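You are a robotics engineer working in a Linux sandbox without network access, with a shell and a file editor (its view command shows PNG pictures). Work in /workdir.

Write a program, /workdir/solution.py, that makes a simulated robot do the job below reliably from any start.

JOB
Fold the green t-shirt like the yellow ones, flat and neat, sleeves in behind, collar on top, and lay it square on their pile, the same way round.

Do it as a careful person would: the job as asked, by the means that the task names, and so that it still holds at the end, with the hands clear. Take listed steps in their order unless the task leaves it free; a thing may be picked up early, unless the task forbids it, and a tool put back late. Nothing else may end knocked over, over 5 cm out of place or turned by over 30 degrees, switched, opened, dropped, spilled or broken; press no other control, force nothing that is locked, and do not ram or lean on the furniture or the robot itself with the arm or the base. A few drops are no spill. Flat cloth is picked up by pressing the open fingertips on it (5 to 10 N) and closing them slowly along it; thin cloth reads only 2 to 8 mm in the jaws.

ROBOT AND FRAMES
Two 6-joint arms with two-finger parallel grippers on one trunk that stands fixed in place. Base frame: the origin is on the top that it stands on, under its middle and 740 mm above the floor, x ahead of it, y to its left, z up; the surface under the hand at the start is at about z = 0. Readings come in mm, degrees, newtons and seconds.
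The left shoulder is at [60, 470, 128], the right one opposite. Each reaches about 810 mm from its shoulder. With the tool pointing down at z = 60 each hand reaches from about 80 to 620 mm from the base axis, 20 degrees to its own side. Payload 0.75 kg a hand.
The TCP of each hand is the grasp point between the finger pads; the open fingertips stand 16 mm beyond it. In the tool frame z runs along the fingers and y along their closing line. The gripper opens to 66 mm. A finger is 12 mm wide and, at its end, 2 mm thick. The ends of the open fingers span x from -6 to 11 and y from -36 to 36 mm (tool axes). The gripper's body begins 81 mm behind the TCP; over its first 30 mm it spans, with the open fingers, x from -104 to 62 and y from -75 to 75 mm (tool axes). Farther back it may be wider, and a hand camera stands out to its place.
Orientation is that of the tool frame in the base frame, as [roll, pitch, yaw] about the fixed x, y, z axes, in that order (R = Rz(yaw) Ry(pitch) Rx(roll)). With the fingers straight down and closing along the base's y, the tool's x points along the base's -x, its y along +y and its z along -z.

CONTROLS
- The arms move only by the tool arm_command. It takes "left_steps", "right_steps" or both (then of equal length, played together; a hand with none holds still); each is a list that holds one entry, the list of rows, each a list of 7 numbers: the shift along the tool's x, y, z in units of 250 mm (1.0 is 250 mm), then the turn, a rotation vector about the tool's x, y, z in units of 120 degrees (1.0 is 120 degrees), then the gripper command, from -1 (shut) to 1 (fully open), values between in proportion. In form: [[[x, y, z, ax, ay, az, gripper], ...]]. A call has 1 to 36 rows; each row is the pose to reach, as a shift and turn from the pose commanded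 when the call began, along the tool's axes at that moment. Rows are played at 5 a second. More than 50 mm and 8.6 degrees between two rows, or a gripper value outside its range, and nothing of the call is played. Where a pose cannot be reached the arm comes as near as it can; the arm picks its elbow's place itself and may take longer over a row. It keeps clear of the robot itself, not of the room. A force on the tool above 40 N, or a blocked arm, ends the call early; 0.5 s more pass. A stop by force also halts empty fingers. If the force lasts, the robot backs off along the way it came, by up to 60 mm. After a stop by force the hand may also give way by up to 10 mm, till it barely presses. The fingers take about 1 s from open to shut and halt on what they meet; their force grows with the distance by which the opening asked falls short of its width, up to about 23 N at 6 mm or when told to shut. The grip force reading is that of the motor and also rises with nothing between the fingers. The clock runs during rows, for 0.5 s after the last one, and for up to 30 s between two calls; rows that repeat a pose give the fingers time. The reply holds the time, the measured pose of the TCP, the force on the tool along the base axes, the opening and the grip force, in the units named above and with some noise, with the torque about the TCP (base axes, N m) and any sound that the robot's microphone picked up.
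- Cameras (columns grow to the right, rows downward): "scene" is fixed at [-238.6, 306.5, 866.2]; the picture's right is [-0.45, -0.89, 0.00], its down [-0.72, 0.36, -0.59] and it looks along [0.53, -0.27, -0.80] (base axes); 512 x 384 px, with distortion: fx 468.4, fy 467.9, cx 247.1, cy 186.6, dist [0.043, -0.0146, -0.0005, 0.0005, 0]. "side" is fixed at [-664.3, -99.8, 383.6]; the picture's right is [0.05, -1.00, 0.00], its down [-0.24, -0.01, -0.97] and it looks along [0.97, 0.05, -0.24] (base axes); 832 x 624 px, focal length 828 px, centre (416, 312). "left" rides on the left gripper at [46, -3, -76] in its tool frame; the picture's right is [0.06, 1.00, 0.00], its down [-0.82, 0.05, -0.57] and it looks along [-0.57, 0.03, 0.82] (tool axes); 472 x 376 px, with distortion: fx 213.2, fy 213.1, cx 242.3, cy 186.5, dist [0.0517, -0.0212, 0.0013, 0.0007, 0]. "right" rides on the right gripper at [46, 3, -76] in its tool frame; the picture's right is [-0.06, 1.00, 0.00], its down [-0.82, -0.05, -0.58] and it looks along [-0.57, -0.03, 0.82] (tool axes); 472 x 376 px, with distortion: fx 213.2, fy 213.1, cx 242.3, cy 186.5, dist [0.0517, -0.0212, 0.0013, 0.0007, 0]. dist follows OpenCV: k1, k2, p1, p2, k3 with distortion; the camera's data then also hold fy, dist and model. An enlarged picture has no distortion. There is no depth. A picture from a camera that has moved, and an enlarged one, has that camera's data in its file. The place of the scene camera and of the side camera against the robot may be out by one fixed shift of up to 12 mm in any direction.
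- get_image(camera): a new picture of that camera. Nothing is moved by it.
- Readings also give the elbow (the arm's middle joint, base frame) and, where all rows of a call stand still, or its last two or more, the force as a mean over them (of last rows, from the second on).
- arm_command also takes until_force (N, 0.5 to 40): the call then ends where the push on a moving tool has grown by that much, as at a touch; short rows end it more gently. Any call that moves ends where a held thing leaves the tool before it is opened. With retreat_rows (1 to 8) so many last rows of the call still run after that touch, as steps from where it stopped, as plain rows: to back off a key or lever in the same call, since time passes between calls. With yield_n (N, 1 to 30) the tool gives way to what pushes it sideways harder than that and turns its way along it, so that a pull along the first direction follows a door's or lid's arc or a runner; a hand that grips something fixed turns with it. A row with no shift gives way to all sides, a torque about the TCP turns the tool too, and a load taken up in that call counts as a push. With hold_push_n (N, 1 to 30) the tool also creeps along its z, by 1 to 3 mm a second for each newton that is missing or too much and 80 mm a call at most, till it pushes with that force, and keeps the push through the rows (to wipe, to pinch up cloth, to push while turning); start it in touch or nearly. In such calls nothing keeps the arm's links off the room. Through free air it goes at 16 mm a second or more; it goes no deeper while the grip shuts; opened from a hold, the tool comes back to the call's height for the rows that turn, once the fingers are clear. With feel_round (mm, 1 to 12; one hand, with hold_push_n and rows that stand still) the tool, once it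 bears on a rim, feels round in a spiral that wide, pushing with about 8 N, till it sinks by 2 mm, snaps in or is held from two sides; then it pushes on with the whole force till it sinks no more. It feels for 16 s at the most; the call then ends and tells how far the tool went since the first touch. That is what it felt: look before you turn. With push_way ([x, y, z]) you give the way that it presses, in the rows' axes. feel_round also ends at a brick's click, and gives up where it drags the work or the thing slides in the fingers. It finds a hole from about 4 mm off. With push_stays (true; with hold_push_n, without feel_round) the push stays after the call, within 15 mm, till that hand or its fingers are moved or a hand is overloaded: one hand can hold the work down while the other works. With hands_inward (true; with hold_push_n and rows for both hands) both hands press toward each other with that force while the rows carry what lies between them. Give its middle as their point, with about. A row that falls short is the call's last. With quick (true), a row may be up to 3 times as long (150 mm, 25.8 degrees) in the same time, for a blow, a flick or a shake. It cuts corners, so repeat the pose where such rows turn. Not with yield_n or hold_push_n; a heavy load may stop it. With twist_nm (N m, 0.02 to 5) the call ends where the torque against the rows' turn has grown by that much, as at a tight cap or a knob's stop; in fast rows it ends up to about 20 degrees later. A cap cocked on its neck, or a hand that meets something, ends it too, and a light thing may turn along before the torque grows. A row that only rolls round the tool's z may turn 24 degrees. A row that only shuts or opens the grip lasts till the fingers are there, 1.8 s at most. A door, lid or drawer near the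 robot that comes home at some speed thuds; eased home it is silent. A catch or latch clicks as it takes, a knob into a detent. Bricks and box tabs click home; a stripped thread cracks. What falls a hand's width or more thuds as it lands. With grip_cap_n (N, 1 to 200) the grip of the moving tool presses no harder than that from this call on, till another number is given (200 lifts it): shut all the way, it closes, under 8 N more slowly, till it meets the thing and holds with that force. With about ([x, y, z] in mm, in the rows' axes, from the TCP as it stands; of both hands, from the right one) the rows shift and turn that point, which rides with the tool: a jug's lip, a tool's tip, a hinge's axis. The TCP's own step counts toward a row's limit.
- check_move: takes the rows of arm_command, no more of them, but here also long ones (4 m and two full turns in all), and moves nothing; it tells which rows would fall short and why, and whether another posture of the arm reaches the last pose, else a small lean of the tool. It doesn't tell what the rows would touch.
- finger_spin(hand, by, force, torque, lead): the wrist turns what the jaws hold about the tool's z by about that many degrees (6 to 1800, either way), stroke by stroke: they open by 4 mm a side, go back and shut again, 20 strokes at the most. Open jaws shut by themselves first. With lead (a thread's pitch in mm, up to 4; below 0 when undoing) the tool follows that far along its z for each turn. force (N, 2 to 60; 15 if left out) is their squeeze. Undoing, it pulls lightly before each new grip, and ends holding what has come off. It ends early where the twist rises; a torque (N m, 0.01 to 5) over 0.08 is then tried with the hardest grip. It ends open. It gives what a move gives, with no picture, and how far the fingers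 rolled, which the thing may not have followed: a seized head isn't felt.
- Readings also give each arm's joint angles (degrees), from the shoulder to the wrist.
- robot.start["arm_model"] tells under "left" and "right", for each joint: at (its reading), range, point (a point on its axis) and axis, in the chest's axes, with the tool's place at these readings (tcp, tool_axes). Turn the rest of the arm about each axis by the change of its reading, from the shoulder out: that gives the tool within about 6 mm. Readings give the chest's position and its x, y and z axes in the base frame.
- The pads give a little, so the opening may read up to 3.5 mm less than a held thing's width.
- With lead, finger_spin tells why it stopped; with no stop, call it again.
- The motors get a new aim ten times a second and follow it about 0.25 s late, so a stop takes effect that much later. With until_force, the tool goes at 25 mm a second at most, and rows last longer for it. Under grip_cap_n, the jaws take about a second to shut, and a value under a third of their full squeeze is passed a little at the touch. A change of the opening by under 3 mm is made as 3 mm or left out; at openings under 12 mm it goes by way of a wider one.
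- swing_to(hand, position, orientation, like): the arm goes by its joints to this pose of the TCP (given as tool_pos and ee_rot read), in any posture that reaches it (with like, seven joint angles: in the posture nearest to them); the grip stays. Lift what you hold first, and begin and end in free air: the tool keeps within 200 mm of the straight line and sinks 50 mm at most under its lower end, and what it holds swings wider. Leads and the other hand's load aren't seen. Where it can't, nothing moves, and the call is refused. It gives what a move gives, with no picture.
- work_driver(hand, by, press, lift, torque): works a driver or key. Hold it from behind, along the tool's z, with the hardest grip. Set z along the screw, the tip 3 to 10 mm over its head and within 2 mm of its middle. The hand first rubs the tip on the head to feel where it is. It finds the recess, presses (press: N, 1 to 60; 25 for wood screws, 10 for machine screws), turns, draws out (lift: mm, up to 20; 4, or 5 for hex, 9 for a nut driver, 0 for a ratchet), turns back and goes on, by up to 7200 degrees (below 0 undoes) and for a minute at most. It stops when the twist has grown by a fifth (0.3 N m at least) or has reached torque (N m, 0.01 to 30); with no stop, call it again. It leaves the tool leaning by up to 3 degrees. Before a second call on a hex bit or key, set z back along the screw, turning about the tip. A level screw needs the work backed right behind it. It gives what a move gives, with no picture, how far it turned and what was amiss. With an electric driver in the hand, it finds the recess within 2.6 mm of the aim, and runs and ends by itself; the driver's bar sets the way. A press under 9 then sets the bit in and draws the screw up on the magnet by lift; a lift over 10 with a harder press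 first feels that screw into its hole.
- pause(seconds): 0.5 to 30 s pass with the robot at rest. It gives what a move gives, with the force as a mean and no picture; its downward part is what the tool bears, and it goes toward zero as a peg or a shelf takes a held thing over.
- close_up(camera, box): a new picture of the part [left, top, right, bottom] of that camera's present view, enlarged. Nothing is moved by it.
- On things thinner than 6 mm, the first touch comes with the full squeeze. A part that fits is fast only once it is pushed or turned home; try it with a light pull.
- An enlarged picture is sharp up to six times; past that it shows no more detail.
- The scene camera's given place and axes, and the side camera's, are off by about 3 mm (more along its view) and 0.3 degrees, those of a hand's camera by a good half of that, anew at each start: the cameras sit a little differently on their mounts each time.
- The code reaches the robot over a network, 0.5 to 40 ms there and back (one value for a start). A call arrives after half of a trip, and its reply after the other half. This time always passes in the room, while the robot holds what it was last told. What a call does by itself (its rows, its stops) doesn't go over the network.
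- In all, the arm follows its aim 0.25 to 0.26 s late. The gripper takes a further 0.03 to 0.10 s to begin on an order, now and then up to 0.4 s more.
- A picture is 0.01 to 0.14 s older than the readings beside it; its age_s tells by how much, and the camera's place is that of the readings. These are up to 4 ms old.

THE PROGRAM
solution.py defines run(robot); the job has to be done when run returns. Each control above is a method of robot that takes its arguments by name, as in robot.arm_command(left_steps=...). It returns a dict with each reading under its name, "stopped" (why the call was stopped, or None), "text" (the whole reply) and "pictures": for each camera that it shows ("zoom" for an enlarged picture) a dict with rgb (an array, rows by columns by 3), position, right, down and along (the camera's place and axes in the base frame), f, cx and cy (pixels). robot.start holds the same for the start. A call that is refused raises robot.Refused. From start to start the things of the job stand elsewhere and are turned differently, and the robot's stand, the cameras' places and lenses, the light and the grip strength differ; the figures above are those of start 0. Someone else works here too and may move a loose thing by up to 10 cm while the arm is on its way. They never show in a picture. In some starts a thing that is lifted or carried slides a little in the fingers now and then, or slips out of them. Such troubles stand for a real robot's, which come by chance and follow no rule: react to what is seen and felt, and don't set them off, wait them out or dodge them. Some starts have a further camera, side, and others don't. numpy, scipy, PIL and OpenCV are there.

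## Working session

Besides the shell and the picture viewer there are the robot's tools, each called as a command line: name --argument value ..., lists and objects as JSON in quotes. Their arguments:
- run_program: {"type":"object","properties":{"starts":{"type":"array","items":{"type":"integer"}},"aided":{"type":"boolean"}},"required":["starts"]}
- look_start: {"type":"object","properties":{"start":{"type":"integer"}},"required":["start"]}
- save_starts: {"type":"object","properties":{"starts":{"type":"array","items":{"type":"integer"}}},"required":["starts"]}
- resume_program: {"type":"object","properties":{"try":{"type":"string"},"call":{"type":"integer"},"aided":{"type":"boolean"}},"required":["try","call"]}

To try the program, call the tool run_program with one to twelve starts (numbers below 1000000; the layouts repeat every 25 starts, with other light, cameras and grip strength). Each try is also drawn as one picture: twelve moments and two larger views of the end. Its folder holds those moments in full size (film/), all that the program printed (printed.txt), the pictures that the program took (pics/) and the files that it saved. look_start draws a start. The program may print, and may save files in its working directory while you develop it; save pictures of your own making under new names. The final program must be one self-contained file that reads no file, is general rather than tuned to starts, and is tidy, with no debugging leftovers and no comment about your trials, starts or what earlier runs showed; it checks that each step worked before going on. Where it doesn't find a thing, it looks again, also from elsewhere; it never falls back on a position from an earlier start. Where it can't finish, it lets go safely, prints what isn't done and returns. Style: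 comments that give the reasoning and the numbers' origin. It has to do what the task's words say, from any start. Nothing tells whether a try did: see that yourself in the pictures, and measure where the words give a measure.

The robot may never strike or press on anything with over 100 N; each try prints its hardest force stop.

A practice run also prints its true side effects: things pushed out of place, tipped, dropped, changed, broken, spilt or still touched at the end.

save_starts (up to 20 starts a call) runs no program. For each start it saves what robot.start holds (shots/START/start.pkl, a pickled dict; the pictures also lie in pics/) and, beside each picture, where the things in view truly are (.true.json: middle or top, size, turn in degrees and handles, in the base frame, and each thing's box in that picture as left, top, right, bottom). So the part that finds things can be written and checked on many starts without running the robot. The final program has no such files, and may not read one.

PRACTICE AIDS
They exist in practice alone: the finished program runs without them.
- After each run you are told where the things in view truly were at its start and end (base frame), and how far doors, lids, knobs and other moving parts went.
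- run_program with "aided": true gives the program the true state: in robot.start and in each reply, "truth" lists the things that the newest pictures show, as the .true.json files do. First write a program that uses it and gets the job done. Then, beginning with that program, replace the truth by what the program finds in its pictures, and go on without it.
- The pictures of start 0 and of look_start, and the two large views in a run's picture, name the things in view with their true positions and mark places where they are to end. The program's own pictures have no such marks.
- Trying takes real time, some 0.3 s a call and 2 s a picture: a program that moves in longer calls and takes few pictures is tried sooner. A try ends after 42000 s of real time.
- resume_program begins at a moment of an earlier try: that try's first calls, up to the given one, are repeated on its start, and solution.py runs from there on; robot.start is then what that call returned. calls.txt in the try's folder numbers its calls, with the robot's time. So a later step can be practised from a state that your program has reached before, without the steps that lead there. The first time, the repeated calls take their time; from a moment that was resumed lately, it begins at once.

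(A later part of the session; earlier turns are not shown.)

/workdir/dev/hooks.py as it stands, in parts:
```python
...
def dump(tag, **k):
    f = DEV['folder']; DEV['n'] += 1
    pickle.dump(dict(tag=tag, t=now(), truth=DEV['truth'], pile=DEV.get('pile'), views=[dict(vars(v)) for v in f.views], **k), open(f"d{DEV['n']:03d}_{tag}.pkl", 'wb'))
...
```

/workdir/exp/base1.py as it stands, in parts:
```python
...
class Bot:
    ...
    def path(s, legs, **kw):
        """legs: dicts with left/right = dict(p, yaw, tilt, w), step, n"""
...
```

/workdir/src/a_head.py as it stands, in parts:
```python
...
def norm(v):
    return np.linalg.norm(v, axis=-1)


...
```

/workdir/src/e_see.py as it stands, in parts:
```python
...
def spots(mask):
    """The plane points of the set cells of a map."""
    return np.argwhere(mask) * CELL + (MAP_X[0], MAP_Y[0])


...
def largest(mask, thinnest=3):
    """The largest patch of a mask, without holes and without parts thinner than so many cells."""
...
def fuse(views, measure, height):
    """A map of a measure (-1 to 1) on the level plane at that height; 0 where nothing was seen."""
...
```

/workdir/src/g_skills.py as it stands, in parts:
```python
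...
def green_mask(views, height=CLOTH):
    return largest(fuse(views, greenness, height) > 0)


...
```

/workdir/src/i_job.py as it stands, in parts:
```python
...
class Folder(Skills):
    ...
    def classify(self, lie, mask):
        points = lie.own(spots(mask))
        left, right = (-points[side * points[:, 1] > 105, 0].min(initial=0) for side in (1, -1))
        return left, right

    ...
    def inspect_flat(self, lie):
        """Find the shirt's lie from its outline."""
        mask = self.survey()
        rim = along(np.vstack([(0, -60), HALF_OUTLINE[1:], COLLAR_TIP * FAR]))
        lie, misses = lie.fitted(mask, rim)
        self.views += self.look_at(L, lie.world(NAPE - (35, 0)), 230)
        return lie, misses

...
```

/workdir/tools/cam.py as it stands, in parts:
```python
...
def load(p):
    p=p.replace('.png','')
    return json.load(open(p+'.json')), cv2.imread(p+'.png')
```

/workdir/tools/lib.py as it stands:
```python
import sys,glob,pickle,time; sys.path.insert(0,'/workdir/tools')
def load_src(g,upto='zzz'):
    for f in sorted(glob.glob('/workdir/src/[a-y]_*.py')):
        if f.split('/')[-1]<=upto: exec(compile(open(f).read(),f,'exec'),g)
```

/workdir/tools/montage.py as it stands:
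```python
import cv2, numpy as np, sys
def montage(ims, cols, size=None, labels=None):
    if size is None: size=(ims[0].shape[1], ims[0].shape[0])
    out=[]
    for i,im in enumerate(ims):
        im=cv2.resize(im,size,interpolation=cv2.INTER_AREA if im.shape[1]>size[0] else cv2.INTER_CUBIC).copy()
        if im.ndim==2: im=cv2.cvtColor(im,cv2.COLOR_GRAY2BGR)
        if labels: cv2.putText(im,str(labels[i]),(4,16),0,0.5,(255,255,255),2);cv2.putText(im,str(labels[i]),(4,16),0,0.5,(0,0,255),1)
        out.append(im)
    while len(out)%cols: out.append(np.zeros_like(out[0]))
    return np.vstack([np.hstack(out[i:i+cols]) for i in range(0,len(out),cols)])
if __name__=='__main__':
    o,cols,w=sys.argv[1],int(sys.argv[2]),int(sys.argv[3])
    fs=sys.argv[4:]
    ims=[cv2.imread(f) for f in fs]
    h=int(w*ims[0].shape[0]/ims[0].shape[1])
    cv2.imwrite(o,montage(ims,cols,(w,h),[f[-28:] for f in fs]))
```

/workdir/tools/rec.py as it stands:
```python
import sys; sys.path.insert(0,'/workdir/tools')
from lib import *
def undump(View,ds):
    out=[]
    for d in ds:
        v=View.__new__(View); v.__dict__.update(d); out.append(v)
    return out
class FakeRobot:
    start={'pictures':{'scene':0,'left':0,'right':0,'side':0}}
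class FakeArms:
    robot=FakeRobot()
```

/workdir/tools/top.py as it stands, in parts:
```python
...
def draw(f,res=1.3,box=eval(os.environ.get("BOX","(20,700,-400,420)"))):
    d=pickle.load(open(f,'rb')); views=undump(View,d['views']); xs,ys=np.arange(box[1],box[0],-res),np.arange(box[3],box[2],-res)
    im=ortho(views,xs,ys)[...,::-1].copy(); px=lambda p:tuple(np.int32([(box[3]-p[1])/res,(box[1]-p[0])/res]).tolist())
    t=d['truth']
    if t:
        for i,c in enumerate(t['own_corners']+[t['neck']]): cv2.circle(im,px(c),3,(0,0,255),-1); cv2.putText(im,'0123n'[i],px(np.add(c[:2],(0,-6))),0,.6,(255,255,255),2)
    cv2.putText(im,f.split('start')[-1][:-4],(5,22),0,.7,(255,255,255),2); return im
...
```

View /workdir/view/a.png

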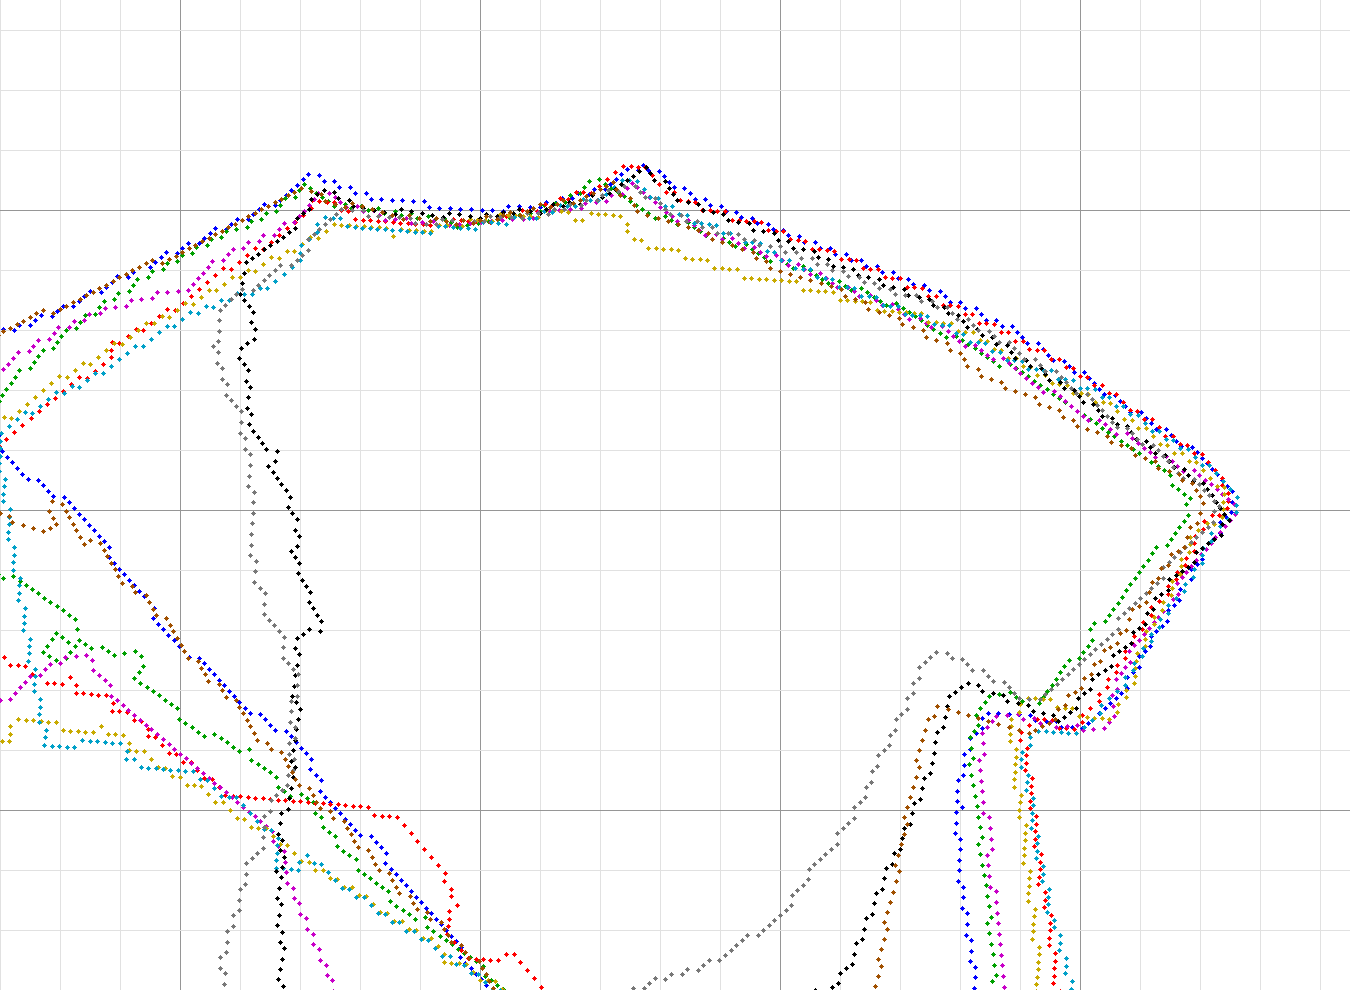

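```bash
cd /workdir; python3 - <<'E'
import glob,pickle,numpy as np,itertools
D={}
for f in sorted(glob.glob('runs/009_*/d*classify.pkl')+glob.glob('runs/009_*/d*inspect_flat.pkl')):
    t=pickle.load(open(f,'rb'))['truth']; C=np.array(t['own_corners']+[t['neck']],float)
    for i,j in itertools.combinations(range(5),2): D.setdefault('0123n'[i]+'0123n'[j],[]).append((round(np.linalg.norm(C[i]-C[j])),f[14:22]))
for k,v in D.items(): print(k,sorted(v)[::-1][:7])
E
```

```text
01 [(310, '100/d019'), (300, '115/d019'), (294, '109/d019'), (292, '106/d019'), (287, '101/d040'), (278, '121/d019'), (278, '105/d031')]
02 [(499, '103/d040'), (495, '107/d034'), (480, '106/d019'), (452, '100/d019'), (432, '103/d019'), (402, '101/d040'), (380, '107/d042')]
03 [(333, '106/d028'), (332, '115/d019'), (324, '100/d028'), (318, '121/d019'), (318, '115/d048'), (318, '107/d042'), (318, '107/d034')]
0n [(439, '103/d040'), (436, '107/d034'), (348, '107/d042'), (333, '105/d039'), (330, '121/d027'), (310, '115/d027'), (285, '100/d019')]
12 [(349, '105/d039'), (323, '115/d027'), (323, '107/d034'), (321, '100/d028'), (320, '101/d033'), (317, '103/d040'), (316, '109/d027')]
13 [(511, '115/d019'), (496, '105/d031'), (493, '121/d019'), (493, '109/d019'), (473, '102/d019'), (471, '101/d033'), (466, '115/d048')]
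1n [(446, '105/d031'), (443, '109/d019'), (436, '121/d019'), (432, '101/d033'), (427, '115/d019'), (412, '102/d019'), (386, '109/d035')]
23 [(478, '106/d019'), (463, '115/d019'), (462, '115/d048'), (456, '107/d034'), (446, '121/d019'), (443, '103/d040'), (438, '109/d019')]
2n [(261, '121/d048'), (261, '101/d033'), (260, '102/d019'), (259, '115/d048'), (258, '116/d019'), (257, '105/d031'), (256, '115/d019')]
3n [(262, '109/d027'), (259, '107/d034'), (259, '102/d027'), (258, '116/d027'), (255, '103/d040'), (254, '106/d019'), (247, '115/d019')]
```

```bash
cd /workdir; cat tools/nips.py; python3 tools/nips.py 009 2>&1 | head -90; sed -n 1,140p runs/009_start109/log.txt | cut -c1-190
```

```text
import sys,glob,re
run=sys.argv[1]
for d in sorted(glob.glob(f'/workdir/runs/{run}_start*')):
    L=open(d+'/log.txt').read().split('\n'); out=[]; stage=''
    for i,l in enumerate(L):
        if '> nip' in l:
            calls=[]
            for m in L[i+1:i+9]:
                if m.strip().startswith('#'): calls.append(m)
                elif 'SNAP' in m or '> ' in m: break
            if len(calls)<4: continue
            t=[float(re.search(r't=([\d.]+)',c).group(1)) for c in calls]
            g=lambda c:re.findall(r'([lr]) \[([^\]]*)\] w ([\d.]+) g ([\d.]+) Fz (-?\d+)',c)
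            for a,b,c in zip(g(calls[-3]),g(calls[-2]),g(calls[-1])):
                out.append(f"{b[0]}{'*' if t[-2]-t[-3]>3.5 else ''}F{a[4]}:{b[2]}/{float(b[3]):.0f}>{c[2]}/{float(c[3]):.0f}")
    print(d[-3:],L[0][8:11],' '.join(out))
100 40  lF6:8.0/29>7.8/28 lF3:3.6/34>3.6/33 rF14:4.8/33>4.8/33 l*F4:3.2/33>3.2/33 r*F11:4.0/13>3.6/12 l*F7:3.6/34>3.6/33 r*F5:3.2/12>3.0/12 l*F2:5.0/7>4.8/6 lF6:4.6/33>4.6/34 lF9:3.2/33>3.2/33
101 28  lF6:8.3/32>8.3/32 l*F10:5.6/5>4.9/4 lF6:12.7/32>12.5/31 l*F11:5.7/6>2.4/32 r*F14:3.2/6>2.7/4 lF9:3.1/32>3.1/32
102 34  lF5:8.3/21>8.3/21 lF5:3.4/21>3.4/21 rF12:2.2/18>2.2/18 lF5:3.2/22>3.0/21 l*F12:3.4/21>3.2/21 r*F3:5.3/3>3.5/21 l*F2:8.3/9>7.8/8 l*F8:6.1/3>3.7/21
103 40  lF5:10.8/33>10.6/33 lF12:4.4/33>4.2/33 r*F15:3.2/9>3.2/9 l*F12:5.2/8>4.8/6 l*F10:4.0/12>3.8/12 rF9:3.6/34>3.6/33 lF14:4.0/33>3.8/33
104 28  lF6:8.7/23>8.7/24 lF11:4.2/23>3.8/23 lF12:3.4/23>3.4/23 l*F11:4.6/4>3.0/23 r*F15:3.0/11>2.7/11 lF4:5.7/23>5.7/23 l*F13:6.8/8>6.1/6 r*F3:6.1/4>6.1/3
105 34  lF5:8.4/27>8.4/26 lF9:12.6/26>12.2/25 lF4:3.4/26>3.1/26 r*F5:6.3/5>2.7/25 lF3:3.4/25>3.4/26
106 40  lF6:7.8/16>7.7/15 lF4:3.9/28>3.8/28 rF3:3.5/28>3.4/28 l*F12:3.6/28>3.5/28 r*F2:3.8/9>3.6/8 l*F10:2.9/28>2.9/28 r*F6:2.9/14>2.9/13 lF3:4.6/28>4.6/28 lF8:4.5/28>4.3/28 l*F7:7.8/4>3.6/25 l*F2:1.5/2>0.7/0
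107 28  lF6:8.2/30>8.0/30 l*F4:4.5/9>4.3/9 lF4:8.2/33>8.0/33 l*F4:4.2/6>4.2/5 r*F13:3.0/9>2.9/8 lF6:2.9/33>2.9/33
109 34  lF5:8.2/33>8.2/32 lF18:2.7/24>2.7/25 r*F15:3.9/5>3.5/4 l*F14:5.5/4>3.1/33 l*F16:3.1/32>3.1/32 r*F15:5.9/5>2.7/33 l*F7:3.1/33>3.1/33 r*F11:5.9/4>3.5/33 l*F13:4.3/4>2.7/33 r*F9:6.2/5>2.3/33
115 40  lF7:7.7/26>7.7/26 l*F16:4.1/9>4.1/9 r*F16:4.3/8>4.1/7 l*F17:4.3/10>4.1/9 l*F18:7.2/11>6.7/10 lF17:6.5/18>6.2/18 rF15:3.4/29>3.1/30 lF28:3.6/29>3.6/29
116 28  lF5:8.1/32>8.1/32 lF4:4.1/32>4.1/32 rF3:2.6/32>2.6/32 l*F5:4.4/6>4.4/6 lF12:3.0/32>3.0/33 rF12:6.3/32>5.9/32 l*F4:3.7/9>3.7/9 r*F13:4.1/6>3.7/4 lF4:5.9/32>5.9/32 lF1:0.0/25>0.0/25 lF2:0.0/23>0.0/23 lF2:0.0/22>0.0/22
121 34  lF6:7.6/24>7.5/25 lF14:3.2/33>3.1/33 r*F12:2.8/9>2.5/8 l*F15:4.6/4>3.1/33 l*F16:6.9/9>6.4/9 lF9:3.4/33>3.4/33 rF15:3.4/32>3.4/33 l*F26:6.2/5>3.1/33
VARIANT 34 17 [True]
> get_bearings () t=0 real=0
  #1 t=2.2 rows 8 real 4 l [378. 172. 204.] w 65.9 g 0.1 Fz -5 r [ 378. -172.  206.] w 65.9 g 0.1 Fz -4 
  #4 t=4.0 rows 6 real 3 l [330. 135. 165.] w 65.9 g 0.0 Fz 0 r [ 333. -137.  164.] w 65.9 g 0.2 Fz 0 
  #7 t=6.8 rows 11 real 5 l [193. 210. 288.] w 65.9 g 0.1 Fz -5 r [ 192. -208.  285.] w 65.9 g 0.0 Fz -5 
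  #10 t=9.6 rows 11 real 5 l [191. 217. 298.] w 65.9 g 0.2 Fz -3 r [ 189. -216.  297.] w 65.9 g 0.1 Fz -4 
  #13 t=12.4 rows 11 real 5 l [347. 301. 305.] w 65.9 g 0.1 Fz -4 r [ 348. -301.  307.] w 65.9 g 0.0 Fz -5 
  #16 t=14.4 rows 7 real 4 l [339. 231. 316.] w 65.9 g 0.0 Fz -4 r [ 340. -231.  316.] w 65.9 g 0.1 Fz -4 
  #19 t=16.6 rows 8 real 5 l [378. 299. 345.] w 65.9 g 0.1 Fz -7 r [ 378. -299.  348.] w 65.9 g 0.1 Fz -8 
  #22 t=18.0 rows 4 real 4 l [383. 243. 358.] w 65.9 g 0.1 Fz 6 r [ 384. -242.  358.] w 65.9 g 0.0 Fz 6 
> take_far_corners () t=18 real=147
  > survey () t=18 real=147
    #26 t=38.2 rows 4 real 39 l [385. 298. 344.] w 65.9 g 0.1 Fz -1 r [ 380. -301.  347.] w 65.9 g 0.0 Fz -5 
    #30 t=39.7 rows 4 real 4 l [390. 242. 351.] w 65.9 g 0.1 Fz 6 r [ 384. -244.  358.] w 65.9 g 0.2 Fz 4 
  < survey area 29662
  > pinch ({left:fn},66.0) t=40 real=197
    > poses_for ({left:([158. 202.  18.],-70.0)},66.0,True) t=40 real=197
    < poses_for {left:P([158. 202.  18.],y-70,l0)}
    #33 t=42.8 rows 8 real 9 l [162. 202. 163.] w 65.9 g 0.0 Fz 4 
    > poses_for ({left:([160. 198.  18.],-69.8)},66.0,True) t=43 real=208
    < poses_for {left:P([160. 198.  18.],y-70,l0)}
    > nip ({left:P([160. 198.  18.],y-70,l0)},6.0) t=43 real=208
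      #35 t=44.8 rows 4 real 27 l [164. 196.  50.] w 65.9 g 0.1 Fz 3 
      #36 t=45.9 rows 3 real 99 l [162. 194.  32.] w 65.9 g 0.1 Fz 5 
      #37 t=48.2 rows 3 real 220 l [161. 194.  29.] w 8.2 g 32.8 Fz 5 
      #38 t=49.3 rows 3 real 92 l [159. 199.  54.] w 8.2 g 32.0 Fz -4 
      SNAP 3 nip corners [[171, 151, 8], [158, 215, 2], [234, 211, 1], [39, 210, 1]] neck [147, 267, 2] open 0.21 top 72.0
  > trail () t=49 real=654
    #41 t=55.0 rows 22 real 276 l [261. -27. 544.] w 8.2 g 31.7 Fz 5 
    SNAP 5 trail corners [[322, -54, 543], [341, -74, 474], [365, 17, 402], [283, -111, 259]] neck [303, -108, 349] open 0.11 top 596.0
    > hang () t=55 real=938
    < hang 178.4
    #45 t=60.3 rows 23 real 263 l [271. 233.  32.] w 8.2 g 31.8 Fz -0 
    SNAP 6 trail corners [[294, 167, 30], [295, 139, 44], [309, 69, 7], [202, 70, 1]] neck [210, 98, 34] open 0.23 top 77.0
  < trail (178.4,[270. -10.],90)
  #48 t=61.1 rows 1 real 52 l [269. 241.  53.] w 8.2 g 31.7 Fz -4 
  > release (left) t=61 real=1265
    #49 t=62.6 rows 3 real 72 l [272. 242.  93.] w 33.9 g 0.0 Fz -4 
    SNAP 7 release corners [[297, 177, 29], [297, 145, 38], [308, 80, 6], [199, 81, 1]] neck [207, 107, 29] open 0.25 top 71.0
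  > survey () t=63 real=1342
    #52 t=64.7 rows 7 real 48 l [383. 295. 339.] w 65.5 g 0.1 Fz -7 r [ 380. -300.  348.] w 65.9 g 0.1 Fz 2 
    #56 t=66.1 rows 4 real 4 l [389. 239. 350.] w 65.5 g 0.0 Fz 6 r [ 384. -243.  355.] w 65.9 g 0.1 Fz 6 
  < survey area 32462
  > pinch ({left:fn}) t=66 real=1400
    > poses_for ({left:([205.  77.   0.],-80.9)},34,True) t=66 real=1400
    < poses_for {left:P([205.  77.   0.],y-81,l0)}
    #59 t=69.3 rows 9 real 8 l [206.  78. 139.] w 65.5 g 0.0 Fz -1 
    > poses_for ({left:([202.  75.   0.],-82.3)},34,True) t=69 real=1410
    < poses_for {left:P([202.  75.   0.],y-82,l0)}
    > nip ({left:P([202.  75.   0.],y-82,l0)},6.0) t=69 real=1410
      #61 t=71.3 rows 4 real 14 l [203.  72.  30.] w 34.3 g 0.1 Fz 3 
      #62 t=72.4 rows 3 real 42 l [203.  71.  17.] w 34.3 g 0.1 Fz 18 
      #63 t=74.3 rows 3 real 78 l [198.  70.  17.] w 2.7 g 24.0 Fz 11 
      #64 t=75.5 rows 3 real 47 l [198.  78.  31.] w 2.7 g 24.7 Fz -4 
      SNAP 9 nip corners [[297, 177, 29], [297, 145, 38], [308, 80, 6], [200, 81, 10]] neck [207, 109, 34] open 0.24 top 72.0
  > trail () t=76 real=1596
    #67 t=80.8 rows 21 real 148 l [260. -25. 543.] w 2.7 g 24.3 Fz -5 
    SNAP 11 trail corners [[235, 7, 202], [232, -38, 54], [286, 20, 65], [284, -31, 536]] neck [301, 25, 292] open 0.12 top 552.0
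    > hang () t=81 real=1749
    < hang 468.4
    #71 t=84.7 rows 16 real 75 l [276. 227. 320.] w 2.3 g 24.5 Fz 4 
    SNAP 12 trail corners [[238, 160, 3], [229, -39, 2], [279, 40, 1], [283, 217, 292]] neck [289, 228, 68] open 0.25 top 316.0
  < trail (468.4,[270. -10.],90)
  > pinch ({right:fn}) t=85 real=1833
    > poses_for ({right:([234. -25.   0.],-86.5)},34,True) t=85 real=1833
    < poses_for {right:P([234. -25.   0.],y94,l0)}
    #75 t=87.3 rows 9 real 58 r [238. -26. 140.] w 65.9 g 0.0 Fz -2 
    > poses_for ({right:([235. -25.   0.],-91.6)},34,True) t=87 real=1892
    < poses_for {right:P([235. -25.   0.],y88,l0)}
    > nip ({right:P([235. -25.   0.],y88,l0)},6.0) t=87 real=1892
      #77 t=88.9 rows 4 real 35 r [239. -28.  30.] w 34.3 g 0.1 Fz 4 
      #78 t=90.7 rows 3 real 47 r [238. -27.  18.] w 33.1 g 0.1 Fz 15 
      #79 t=97.0 rows 3 real 299 r [235. -26.  18.] w 3.9 g 5.2 Fz 9 
      #80 t=98.2 rows 3 real 38 r [231. -34.  26.] w 3.5 g 3.8 Fz -4 
      SNAP 13 nip corners [[239, 160, 3], [230, -47, 6], [278, 40, 1], [283, 219, 290]] neck [287, 228, 67] open 0.24 top 314.0
> take_one_side () t=98 real=2316
  > lay_taut () t=98 real=2316
    > landing ({left:[269. 410.],right:[511. -10.]},15) t=98 real=2317
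      > poses_for ({left:([269. 410.  15.],-28.1),right:([511. -10.  15.],126.7)},0) t=98 real=2317
      < poses_for {left:P([269. 410.  15.],y-28,l0),right:P([511. -10.  15.],y97,l30)}
    < landing {left:P([269. 410.  15.],y-28,l0),right:P([511. -10.  15.],y97,l30)}
    > carry ({left:P([-65. 218. 385.],y-28,l0),right:P([ 178. -203.  385.],y97,l1)}) t=98 real=2317
      #83 t=103.2 rows 16 real 136 l [-68. 209. 393.] w 2.3 g 23.5 Fz -9 r [ 176. -193.  388.] w 3.5 g 3.1 Fz -5 
      SNAP 15 carry corners [[39, -15, 199], [177, -207, 367], [93, -75, 76], [-49, 226, 376]] neck [-18, 139, 159] open 0.18 top 390.0
    #86 t=107.2 rows 17 real 117 l [273. 407.  33.] w 2.3 g 24.5 Fz 3 r [513. -22.  26.] w 2.3 g 33.8 Fz 2 
    SNAP 16 lay_taut corners [[240, 104, 11], [510, -24, 1], [212, -19, 1], [277, 419, 12]] neck [140, 223, 7] open 0.64 top 38.0
  < lay_taut Lie([390. 200.],30.0)
HELD 3 16 1 18
  > release (left) t=107 real=2583
    #90 t=109.3 rows 3 real 85 l [268. 411.  62.] w 33.5 g 0.1 Fz -4 
    SNAP 17 release corners [[246, 100, 11], [512, -24, 1], [212, -20, 1], [283, 412, 8]] neck [144, 222, 5] open 0.64 top 51.0
  > survey () t=109 real=2673
    #93 t=112.4 rows 12 real 119 l [384. 299. 339.] w 65.9 g 0.1 Fz -6 
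    #96 t=113.8 rows 4 real 44 l [388. 241. 352.] w 65.9 g 0.1 Fz 6 
  < survey area 92556
  > classify (Lie([390. 200.],30.0),area 92556) t=114 real=2843
  < classify (224.3,266.2)
NEAR left (array([168., 262.]), 163.23336993239698) [[-175.0, -15.0], [-7.0, -256.0], [-264.0, -102.0], [13.0, 237.0]]
NEAR right (array([223., -17.]), -105.2551187030578) [[-175.0, -15.0], [-7.0, -256.0], [-264.0, -102.0], [13.0, 237.0]]
  > pinch ({left:fn}) t=114 real=2843
    > poses_for ({left:([223. -17.   0.],-105.3)},34,True) t=114 real=2844
    < poses_for {left:P([223. -17.   0.],y-105,l0)}
    #98 t=116.9 rows 10 real 106 l [225. -18. 137.] w 65.9 g 0.1 Fz -4 
    > poses_for ({left:([219. -19.   0.],-106.8)},34,True) t=117 real=2952
    < poses_for {left:P([219. -19.   0.],y-107,l0)}
    > nip ({left:P([219. -19.   0.],y-107,l0)},6.0) t=117 real=2952
      #100 t=118.7 rows 4 real 60 l [222. -22.  28.] w 33.5 g 0.1 Fz 2 
      #101 t=119.8 rows 3 real 43 l [220. -22.  15.] w 33.5 g 0.1 Fz 14 
      #102 t=126.2 rows 3 real 271 l [219. -23.  15.] w 5.5 g 4.5 Fz 9 
      #103 t=127.8 rows 3 real 62 l [214. -17.  24.] w 3.1 g 33.4 Fz -4 
      SNAP 20 nip corners [[246, 97, 12], [513, -25, 0], [213, -18, 10], [283, 412, 8]] neck [146, 220, 7] open 0.63 top 51.0
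> spread () t=128 real=3392
  > lay_flat () t=128 real=3392
    > landing ({left:[360. 205.],right:[548. -62.]},60) t=128 real=3392
      > poses_for ({left:([360. 205.  60.],-163.5),right:([548. -62.  60.],39.9)},0) t=128 real=3392
      < poses_for {left:P([360. 205.  60.],y-149,l0),right:P([548. -62.  60.],y40,l20)}
    < landing {left:P([360. 205.  60.],y-149,l0),right:P([548. -62.  60.],y40,l20)}
    > carry ({left:P([ 17. 138. 479.],y-149,l0),right:P([ 122. -187.  479.],y40,l0)}) t=128 real=3393
      #106 t=133.4 rows 19 real 161 l [ 15. 135. 488.] w 3.1 g 32.8 Fz -11 r [ 117. -183.  482.] w 2.3 g 32.8 Fz 4 
      SNAP 22 carry corners [[105, 2, 259], [105, -177, 464], [13, 135, 474], [67, 25, 43]] neck [47, 162, 242] open 0.14 top 489.0
    #109 t=136.7 rows 13 real 83 l [297. 222. 250.] w 3.1 g 33.3 Fz 3 r [396. -93. 243.] w 2.3 g 33.0 Fz -6 
    SNAP 23 lay_flat corners [[376, 41, 4], [381, -93, 226], [290, 223, 233], [99, 14, 8]] neck [263, 215, 14] open 0.38 top 248.0
    > turn_over (Lie([ 480. -122.],125.0),-1,[[  0. -83.]
 [400. -90.]],((0.1,0.9),(-0.6,0.6)),0) t=137 real=3647
      > landing ({left:[244. 130.],right:[505. -90.]},16.0,0) t=137 real=3647
        > poses_for ({left:([244. 130.  16.],-148.5),right:([505. -90.  16.],39.9)},0) t=137 real=3647
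        < poses_for {left:P([244. 130.  16.],y-149,l0),right:P([505. -90.  16.],y40,l0)}
      < landing {left:P([244. 130.  16.],y-149,l0),right:P([505. -90.  16.],y40,l0)}
      #112 t=141.1 rows 18 real 173 l [249. 126.  31.] w 3.1 g 32.8 Fz 2 r [504. -92.  20.] w 2.3 g 32.9 Fz 7 
      SNAP 24 turn_over corners [[374, 42, 1], [487, -94, 1], [244, 127, 14], [115, 11, 12]] neck [266, 225, 2] open 0.52 top 34.0
      > release (left,right) t=141 real=3826
        #115 t=143.2 rows 3 real 105 l [244. 131.  54.] w 33.9 g 0.0 Fz -4 r [504. -96.  43.] w 34.3 g 0.0 Fz 1 
        SNAP 25 release corners [[373, 43, 2], [479, -86, 14], [244, 125, 11], [115, 11, 12]] neck [266, 225, 2] open 0.53 top 36.0
  < lay_flat Lie([ 480. -122.],125.0)
  > inspect_flat (Lie([ 480. -122.],125.0)) t=143 real=3937
    > survey () t=143 real=3937
      #118 t=146.2 rows 12 real 18 l [382. 294. 340.] w 65.5 g 0.1 Fz -6 r [ 384. -294.  335.] w 65.5 g 0.1 Fz 5 
      #122 t=147.6 rows 4 real 5 l [388. 240. 353.] w 65.5 g 0.0 Fz 5 r [ 385. -243.  357.] w 65.5 g 0.0 Fz 7 
    < survey area 73856
    #125 t=150.2 rows 7 real 8 l [238. 206. 150.] w 65.5 g 0.0 Fz 3 
```

```bash
cd /workdir; sed -n '1,6p;78,92p' runs/009_start109/calls.txt | cut -c1-200; wc -l runs/009_start109/calls.txt; cat > /tmp/t1.py <<'E'
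import sys; sys.path.insert(0,'/workdir/tools')
from rec import *
load_src(globals())
for f in sorted(glob.glob('/workdir/runs/009_*/d001*')):
    d=pickle.load(open(f,'rb')); views=undump(View,d['views']); t=d['truth']; c3=np.array(t['own_corners'][3][:2]); out=[]
    for vs in (views,views[-5:]):
      m=green_mask(vs); P=spots(m); c=P.mean(0); r=norm(P-c); tip=P[r.argmax()]; other=r[norm(P-c3)>45].max(); own=r[norm(P-c3)<30].max(initial=0)
      out.append(f'own {own:.0f} other {other:.0f} err {norm(tip-c3):.0f}')
    print(f[23:26],c3,out)
E
python3 /tmp/t1.py; BOX="(-80,380,-120,380)" python3 tools/top.py view/sheet.jpg 4 $(ls runs/009_*/d002*)
```

```text
1 2.2 s arm_command
2 2.2 s get_image
3 2.2 s get_image
4 4.0 s arm_command
5 4.0 s get_image
6 4.0 s get_image
78 90.7 s arm_command
79 97.0 s arm_command
80 98.2 s arm_command
81 98.2 s get_image
82 98.2 s get_image
83 103.2 s arm_command
84 103.2 s get_image
85 103.3 s get_image
86 107.2 s arm_command
87 107.3 s get_image
88 107.3 s get_image
89 107.4 s get_image
90 109.3 s arm_command
91 109.3 s get_image
92 109.4 s get_image
220 runs/009_start109/calls.txt
100 [-67. 184.] ['own 124 other 116 err 17', 'own 121 other 114 err 14']
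101 [78. 97.] ['own 121 other 117 err 18', 'own 120 other 114 err 12']
102 [ 88. -16.] ['own 120 other 113 err 15', 'own 124 other 116 err 12']
103 [-105.  157.] ['own 122 other 120 err 10', 'own 124 other 117 err 7']
104 [ 50. 104.] ['own 121 other 115 err 12', 'own 124 other 113 err 16']
105 [ 47. 132.] ['own 121 other 116 err 12', 'own 121 other 113 err 15']
106 [ 28. 133.] ['own 125 other 115 err 13', 'own 123 other 114 err 8']
107 [-26. 166.] ['own 123 other 118 err 14', 'own 123 other 114 err 14']
109 [ 41. 211.] ['own 120 other 117 err 17', 'own 119 other 111 err 14']
115 [ 55. 115.] ['own 122 other 118 err 18', 'own 124 other 117 err 16']
116 [ 81. -28.] ['own 120 other 108 err 10', 'own 122 other 114 err 7']
121 [-21. 125.] ['own 119 other 118 err 18', 'own 122 other 122 err 16']
```

View /workdir/view/sheet.jpg

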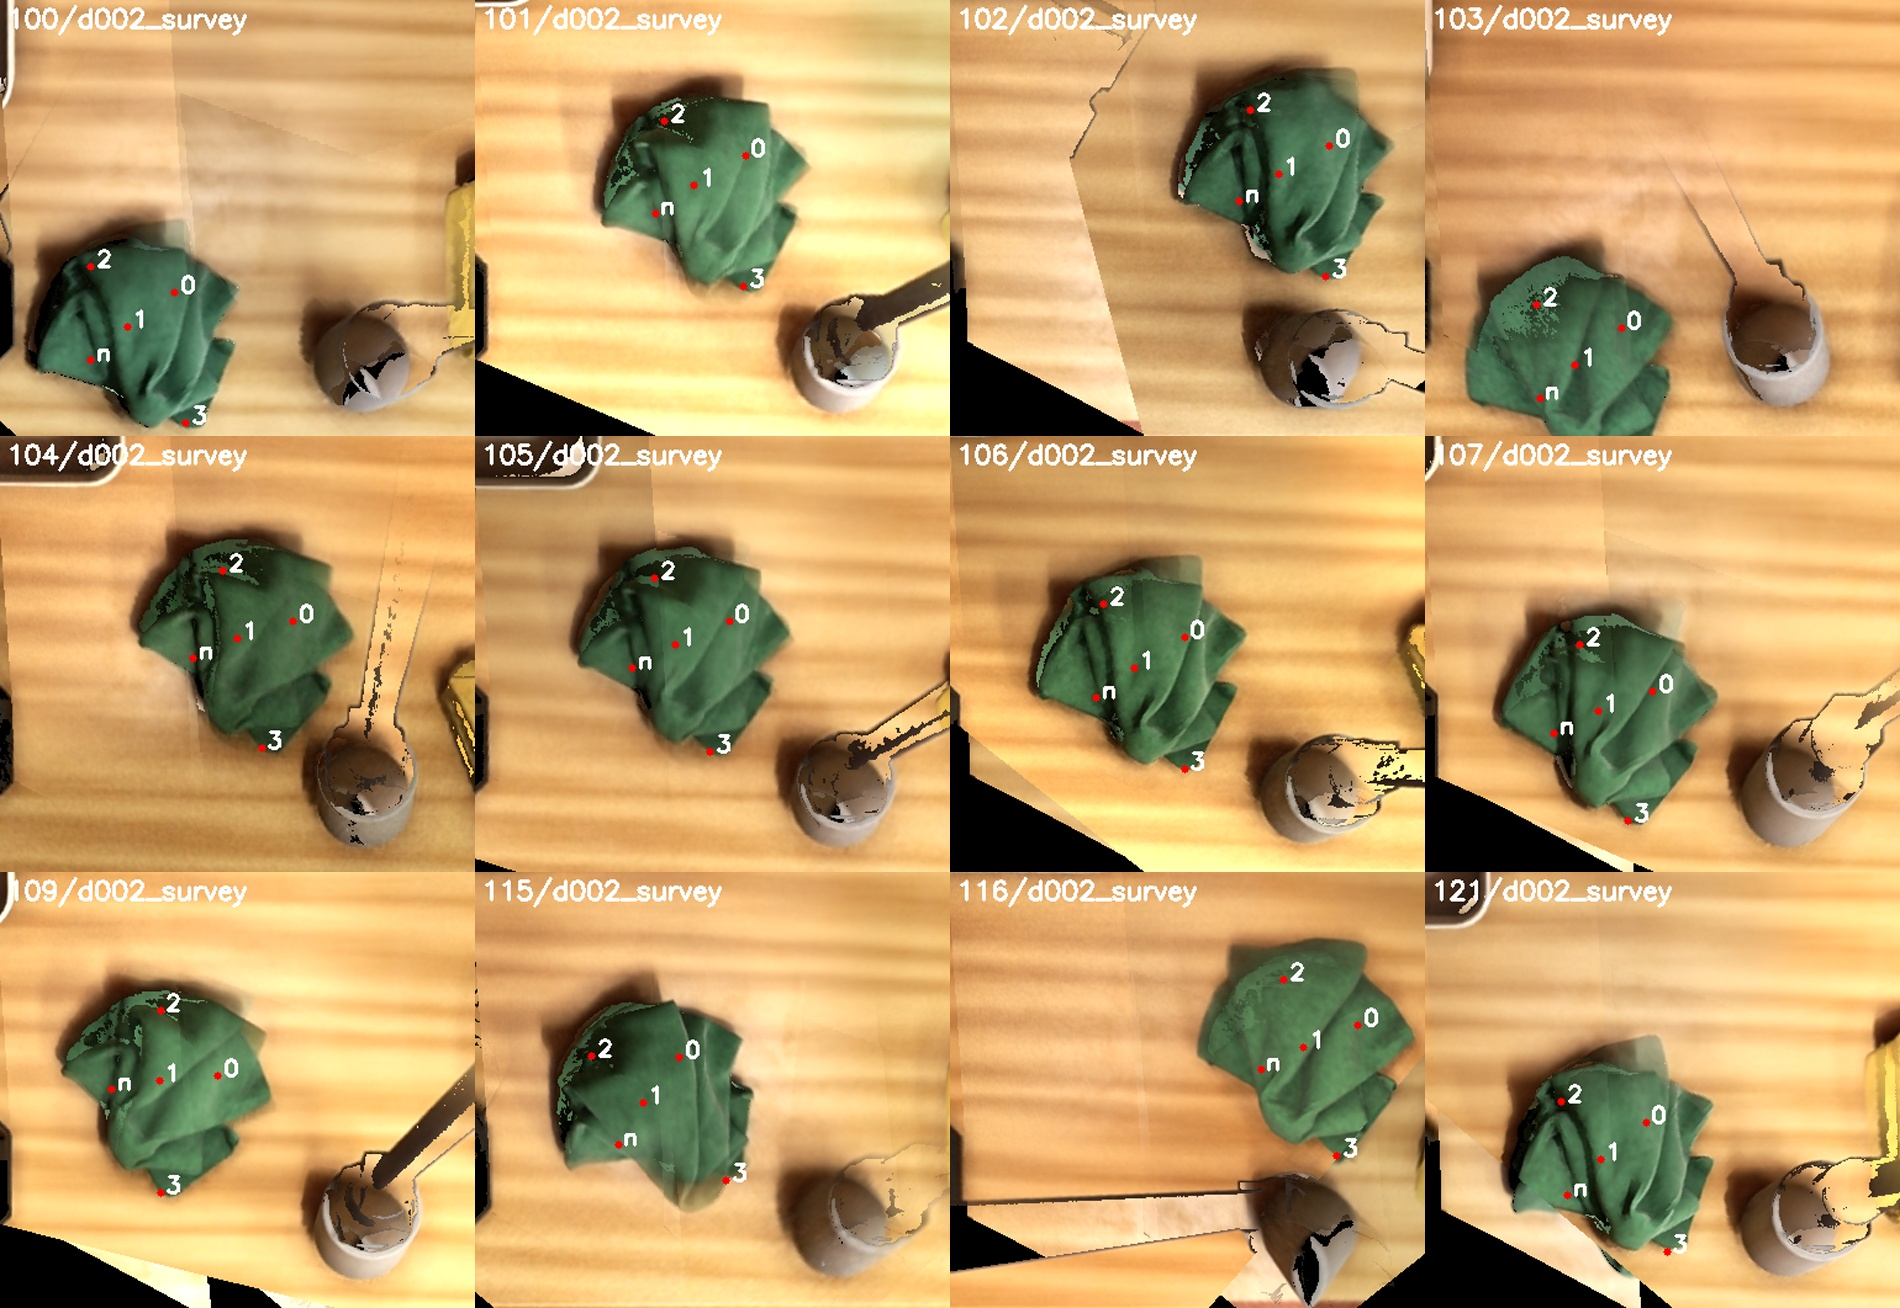

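```bash
cd /workdir; cat > /tmp/t1.py <<'E'
import sys; sys.path.insert(0,'/workdir/tools')
from rec import *
load_src(globals())
for f in sorted(glob.glob('/workdir/runs/009_*/d001*')):
    d=pickle.load(open(f,'rb')); views=undump(View,d['views']); t=d['truth']; c3=np.array(t['own_corners'][3][:2]); out=[]
    vs=views[-5:]; m0=green_mask(vs)
    hull=m0&np.all([fuse([v],greenness,2)>-.5 for v in vs],0)
    for m,cm in ((m0,m0),(largest(hull),largest(hull)),(largest(hull),m0)):
      P=spots(m); c=spots(cm).mean(0); r=norm(P-c); tip=P[r.argmax()]; other=r[norm(P-c3)>45].max(); own=r[norm(P-c3)<30].max(initial=0)
      out.append(f'margin {own-other:.0f} err {norm(tip-c3):.0f}')
    print(f[23:26],c3,out)
E
python3 /tmp/t1.py; BOX="(0,200,20,240)" python3 - <<'E'
import sys; sys.path.insert(0,'/workdir/tools'); sys.argv=['']
from top import *
ims=[]
for f in sorted(glob.glob('/workdir/runs/009_*/d004*'))[:12]:
    c=pickle.load(open(f.replace('d004_pinch','d002_survey'),'rb'))['truth']['own_corners'][3]; d=pickle.load(open(f,'rb')); d['truth']['own_corners'][3]=c; pickle.dump(d,open('/tmp/x_start.pkl','wb'))
    ims.append(draw(f.replace('d004_pinch','d002_survey'),.4,(c[0]-50,c[0]+100,c[1]-75,c[1]+75)))
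cv2.imwrite('/workdir/view/a.png',montage(ims,6,(310,310)))
E
```

```text
100 [-67. 184.] ['margin 7 err 14', 'margin 9 err 14', 'margin 9 err 14']
101 [78. 97.] ['margin 5 err 12', 'margin 7 err 15', 'margin 7 err 15']
102 [ 88. -16.] ['margin 8 err 12', 'margin 10 err 7', 'margin 8 err 7']
103 [-105.  157.] ['margin 7 err 7', 'margin 6 err 5', 'margin 6 err 5']
104 [ 50. 104.] ['margin 11 err 16', 'margin 8 err 16', 'margin 11 err 16']
105 [ 47. 132.] ['margin 7 err 15', 'margin 7 err 15', 'margin 10 err 15']
106 [ 28. 133.] ['margin 8 err 8', 'margin 8 err 7', 'margin 6 err 7']
107 [-26. 166.] ['margin 9 err 14', 'margin 6 err 16', 'margin 8 err 16']
109 [ 41. 211.] ['margin 7 err 14', 'margin -2 err 180', 'margin 5 err 16']
115 [ 55. 115.] ['margin 6 err 16', 'margin 11 err 20', 'margin 10 err 20']
116 [ 81. -28.] ['margin 8 err 7', 'margin 15 err 7', 'margin 18 err 7']
121 [-21. 125.] ['margin 0 err 16', 'margin 4 err 12', 'margin -3 err 163']
```

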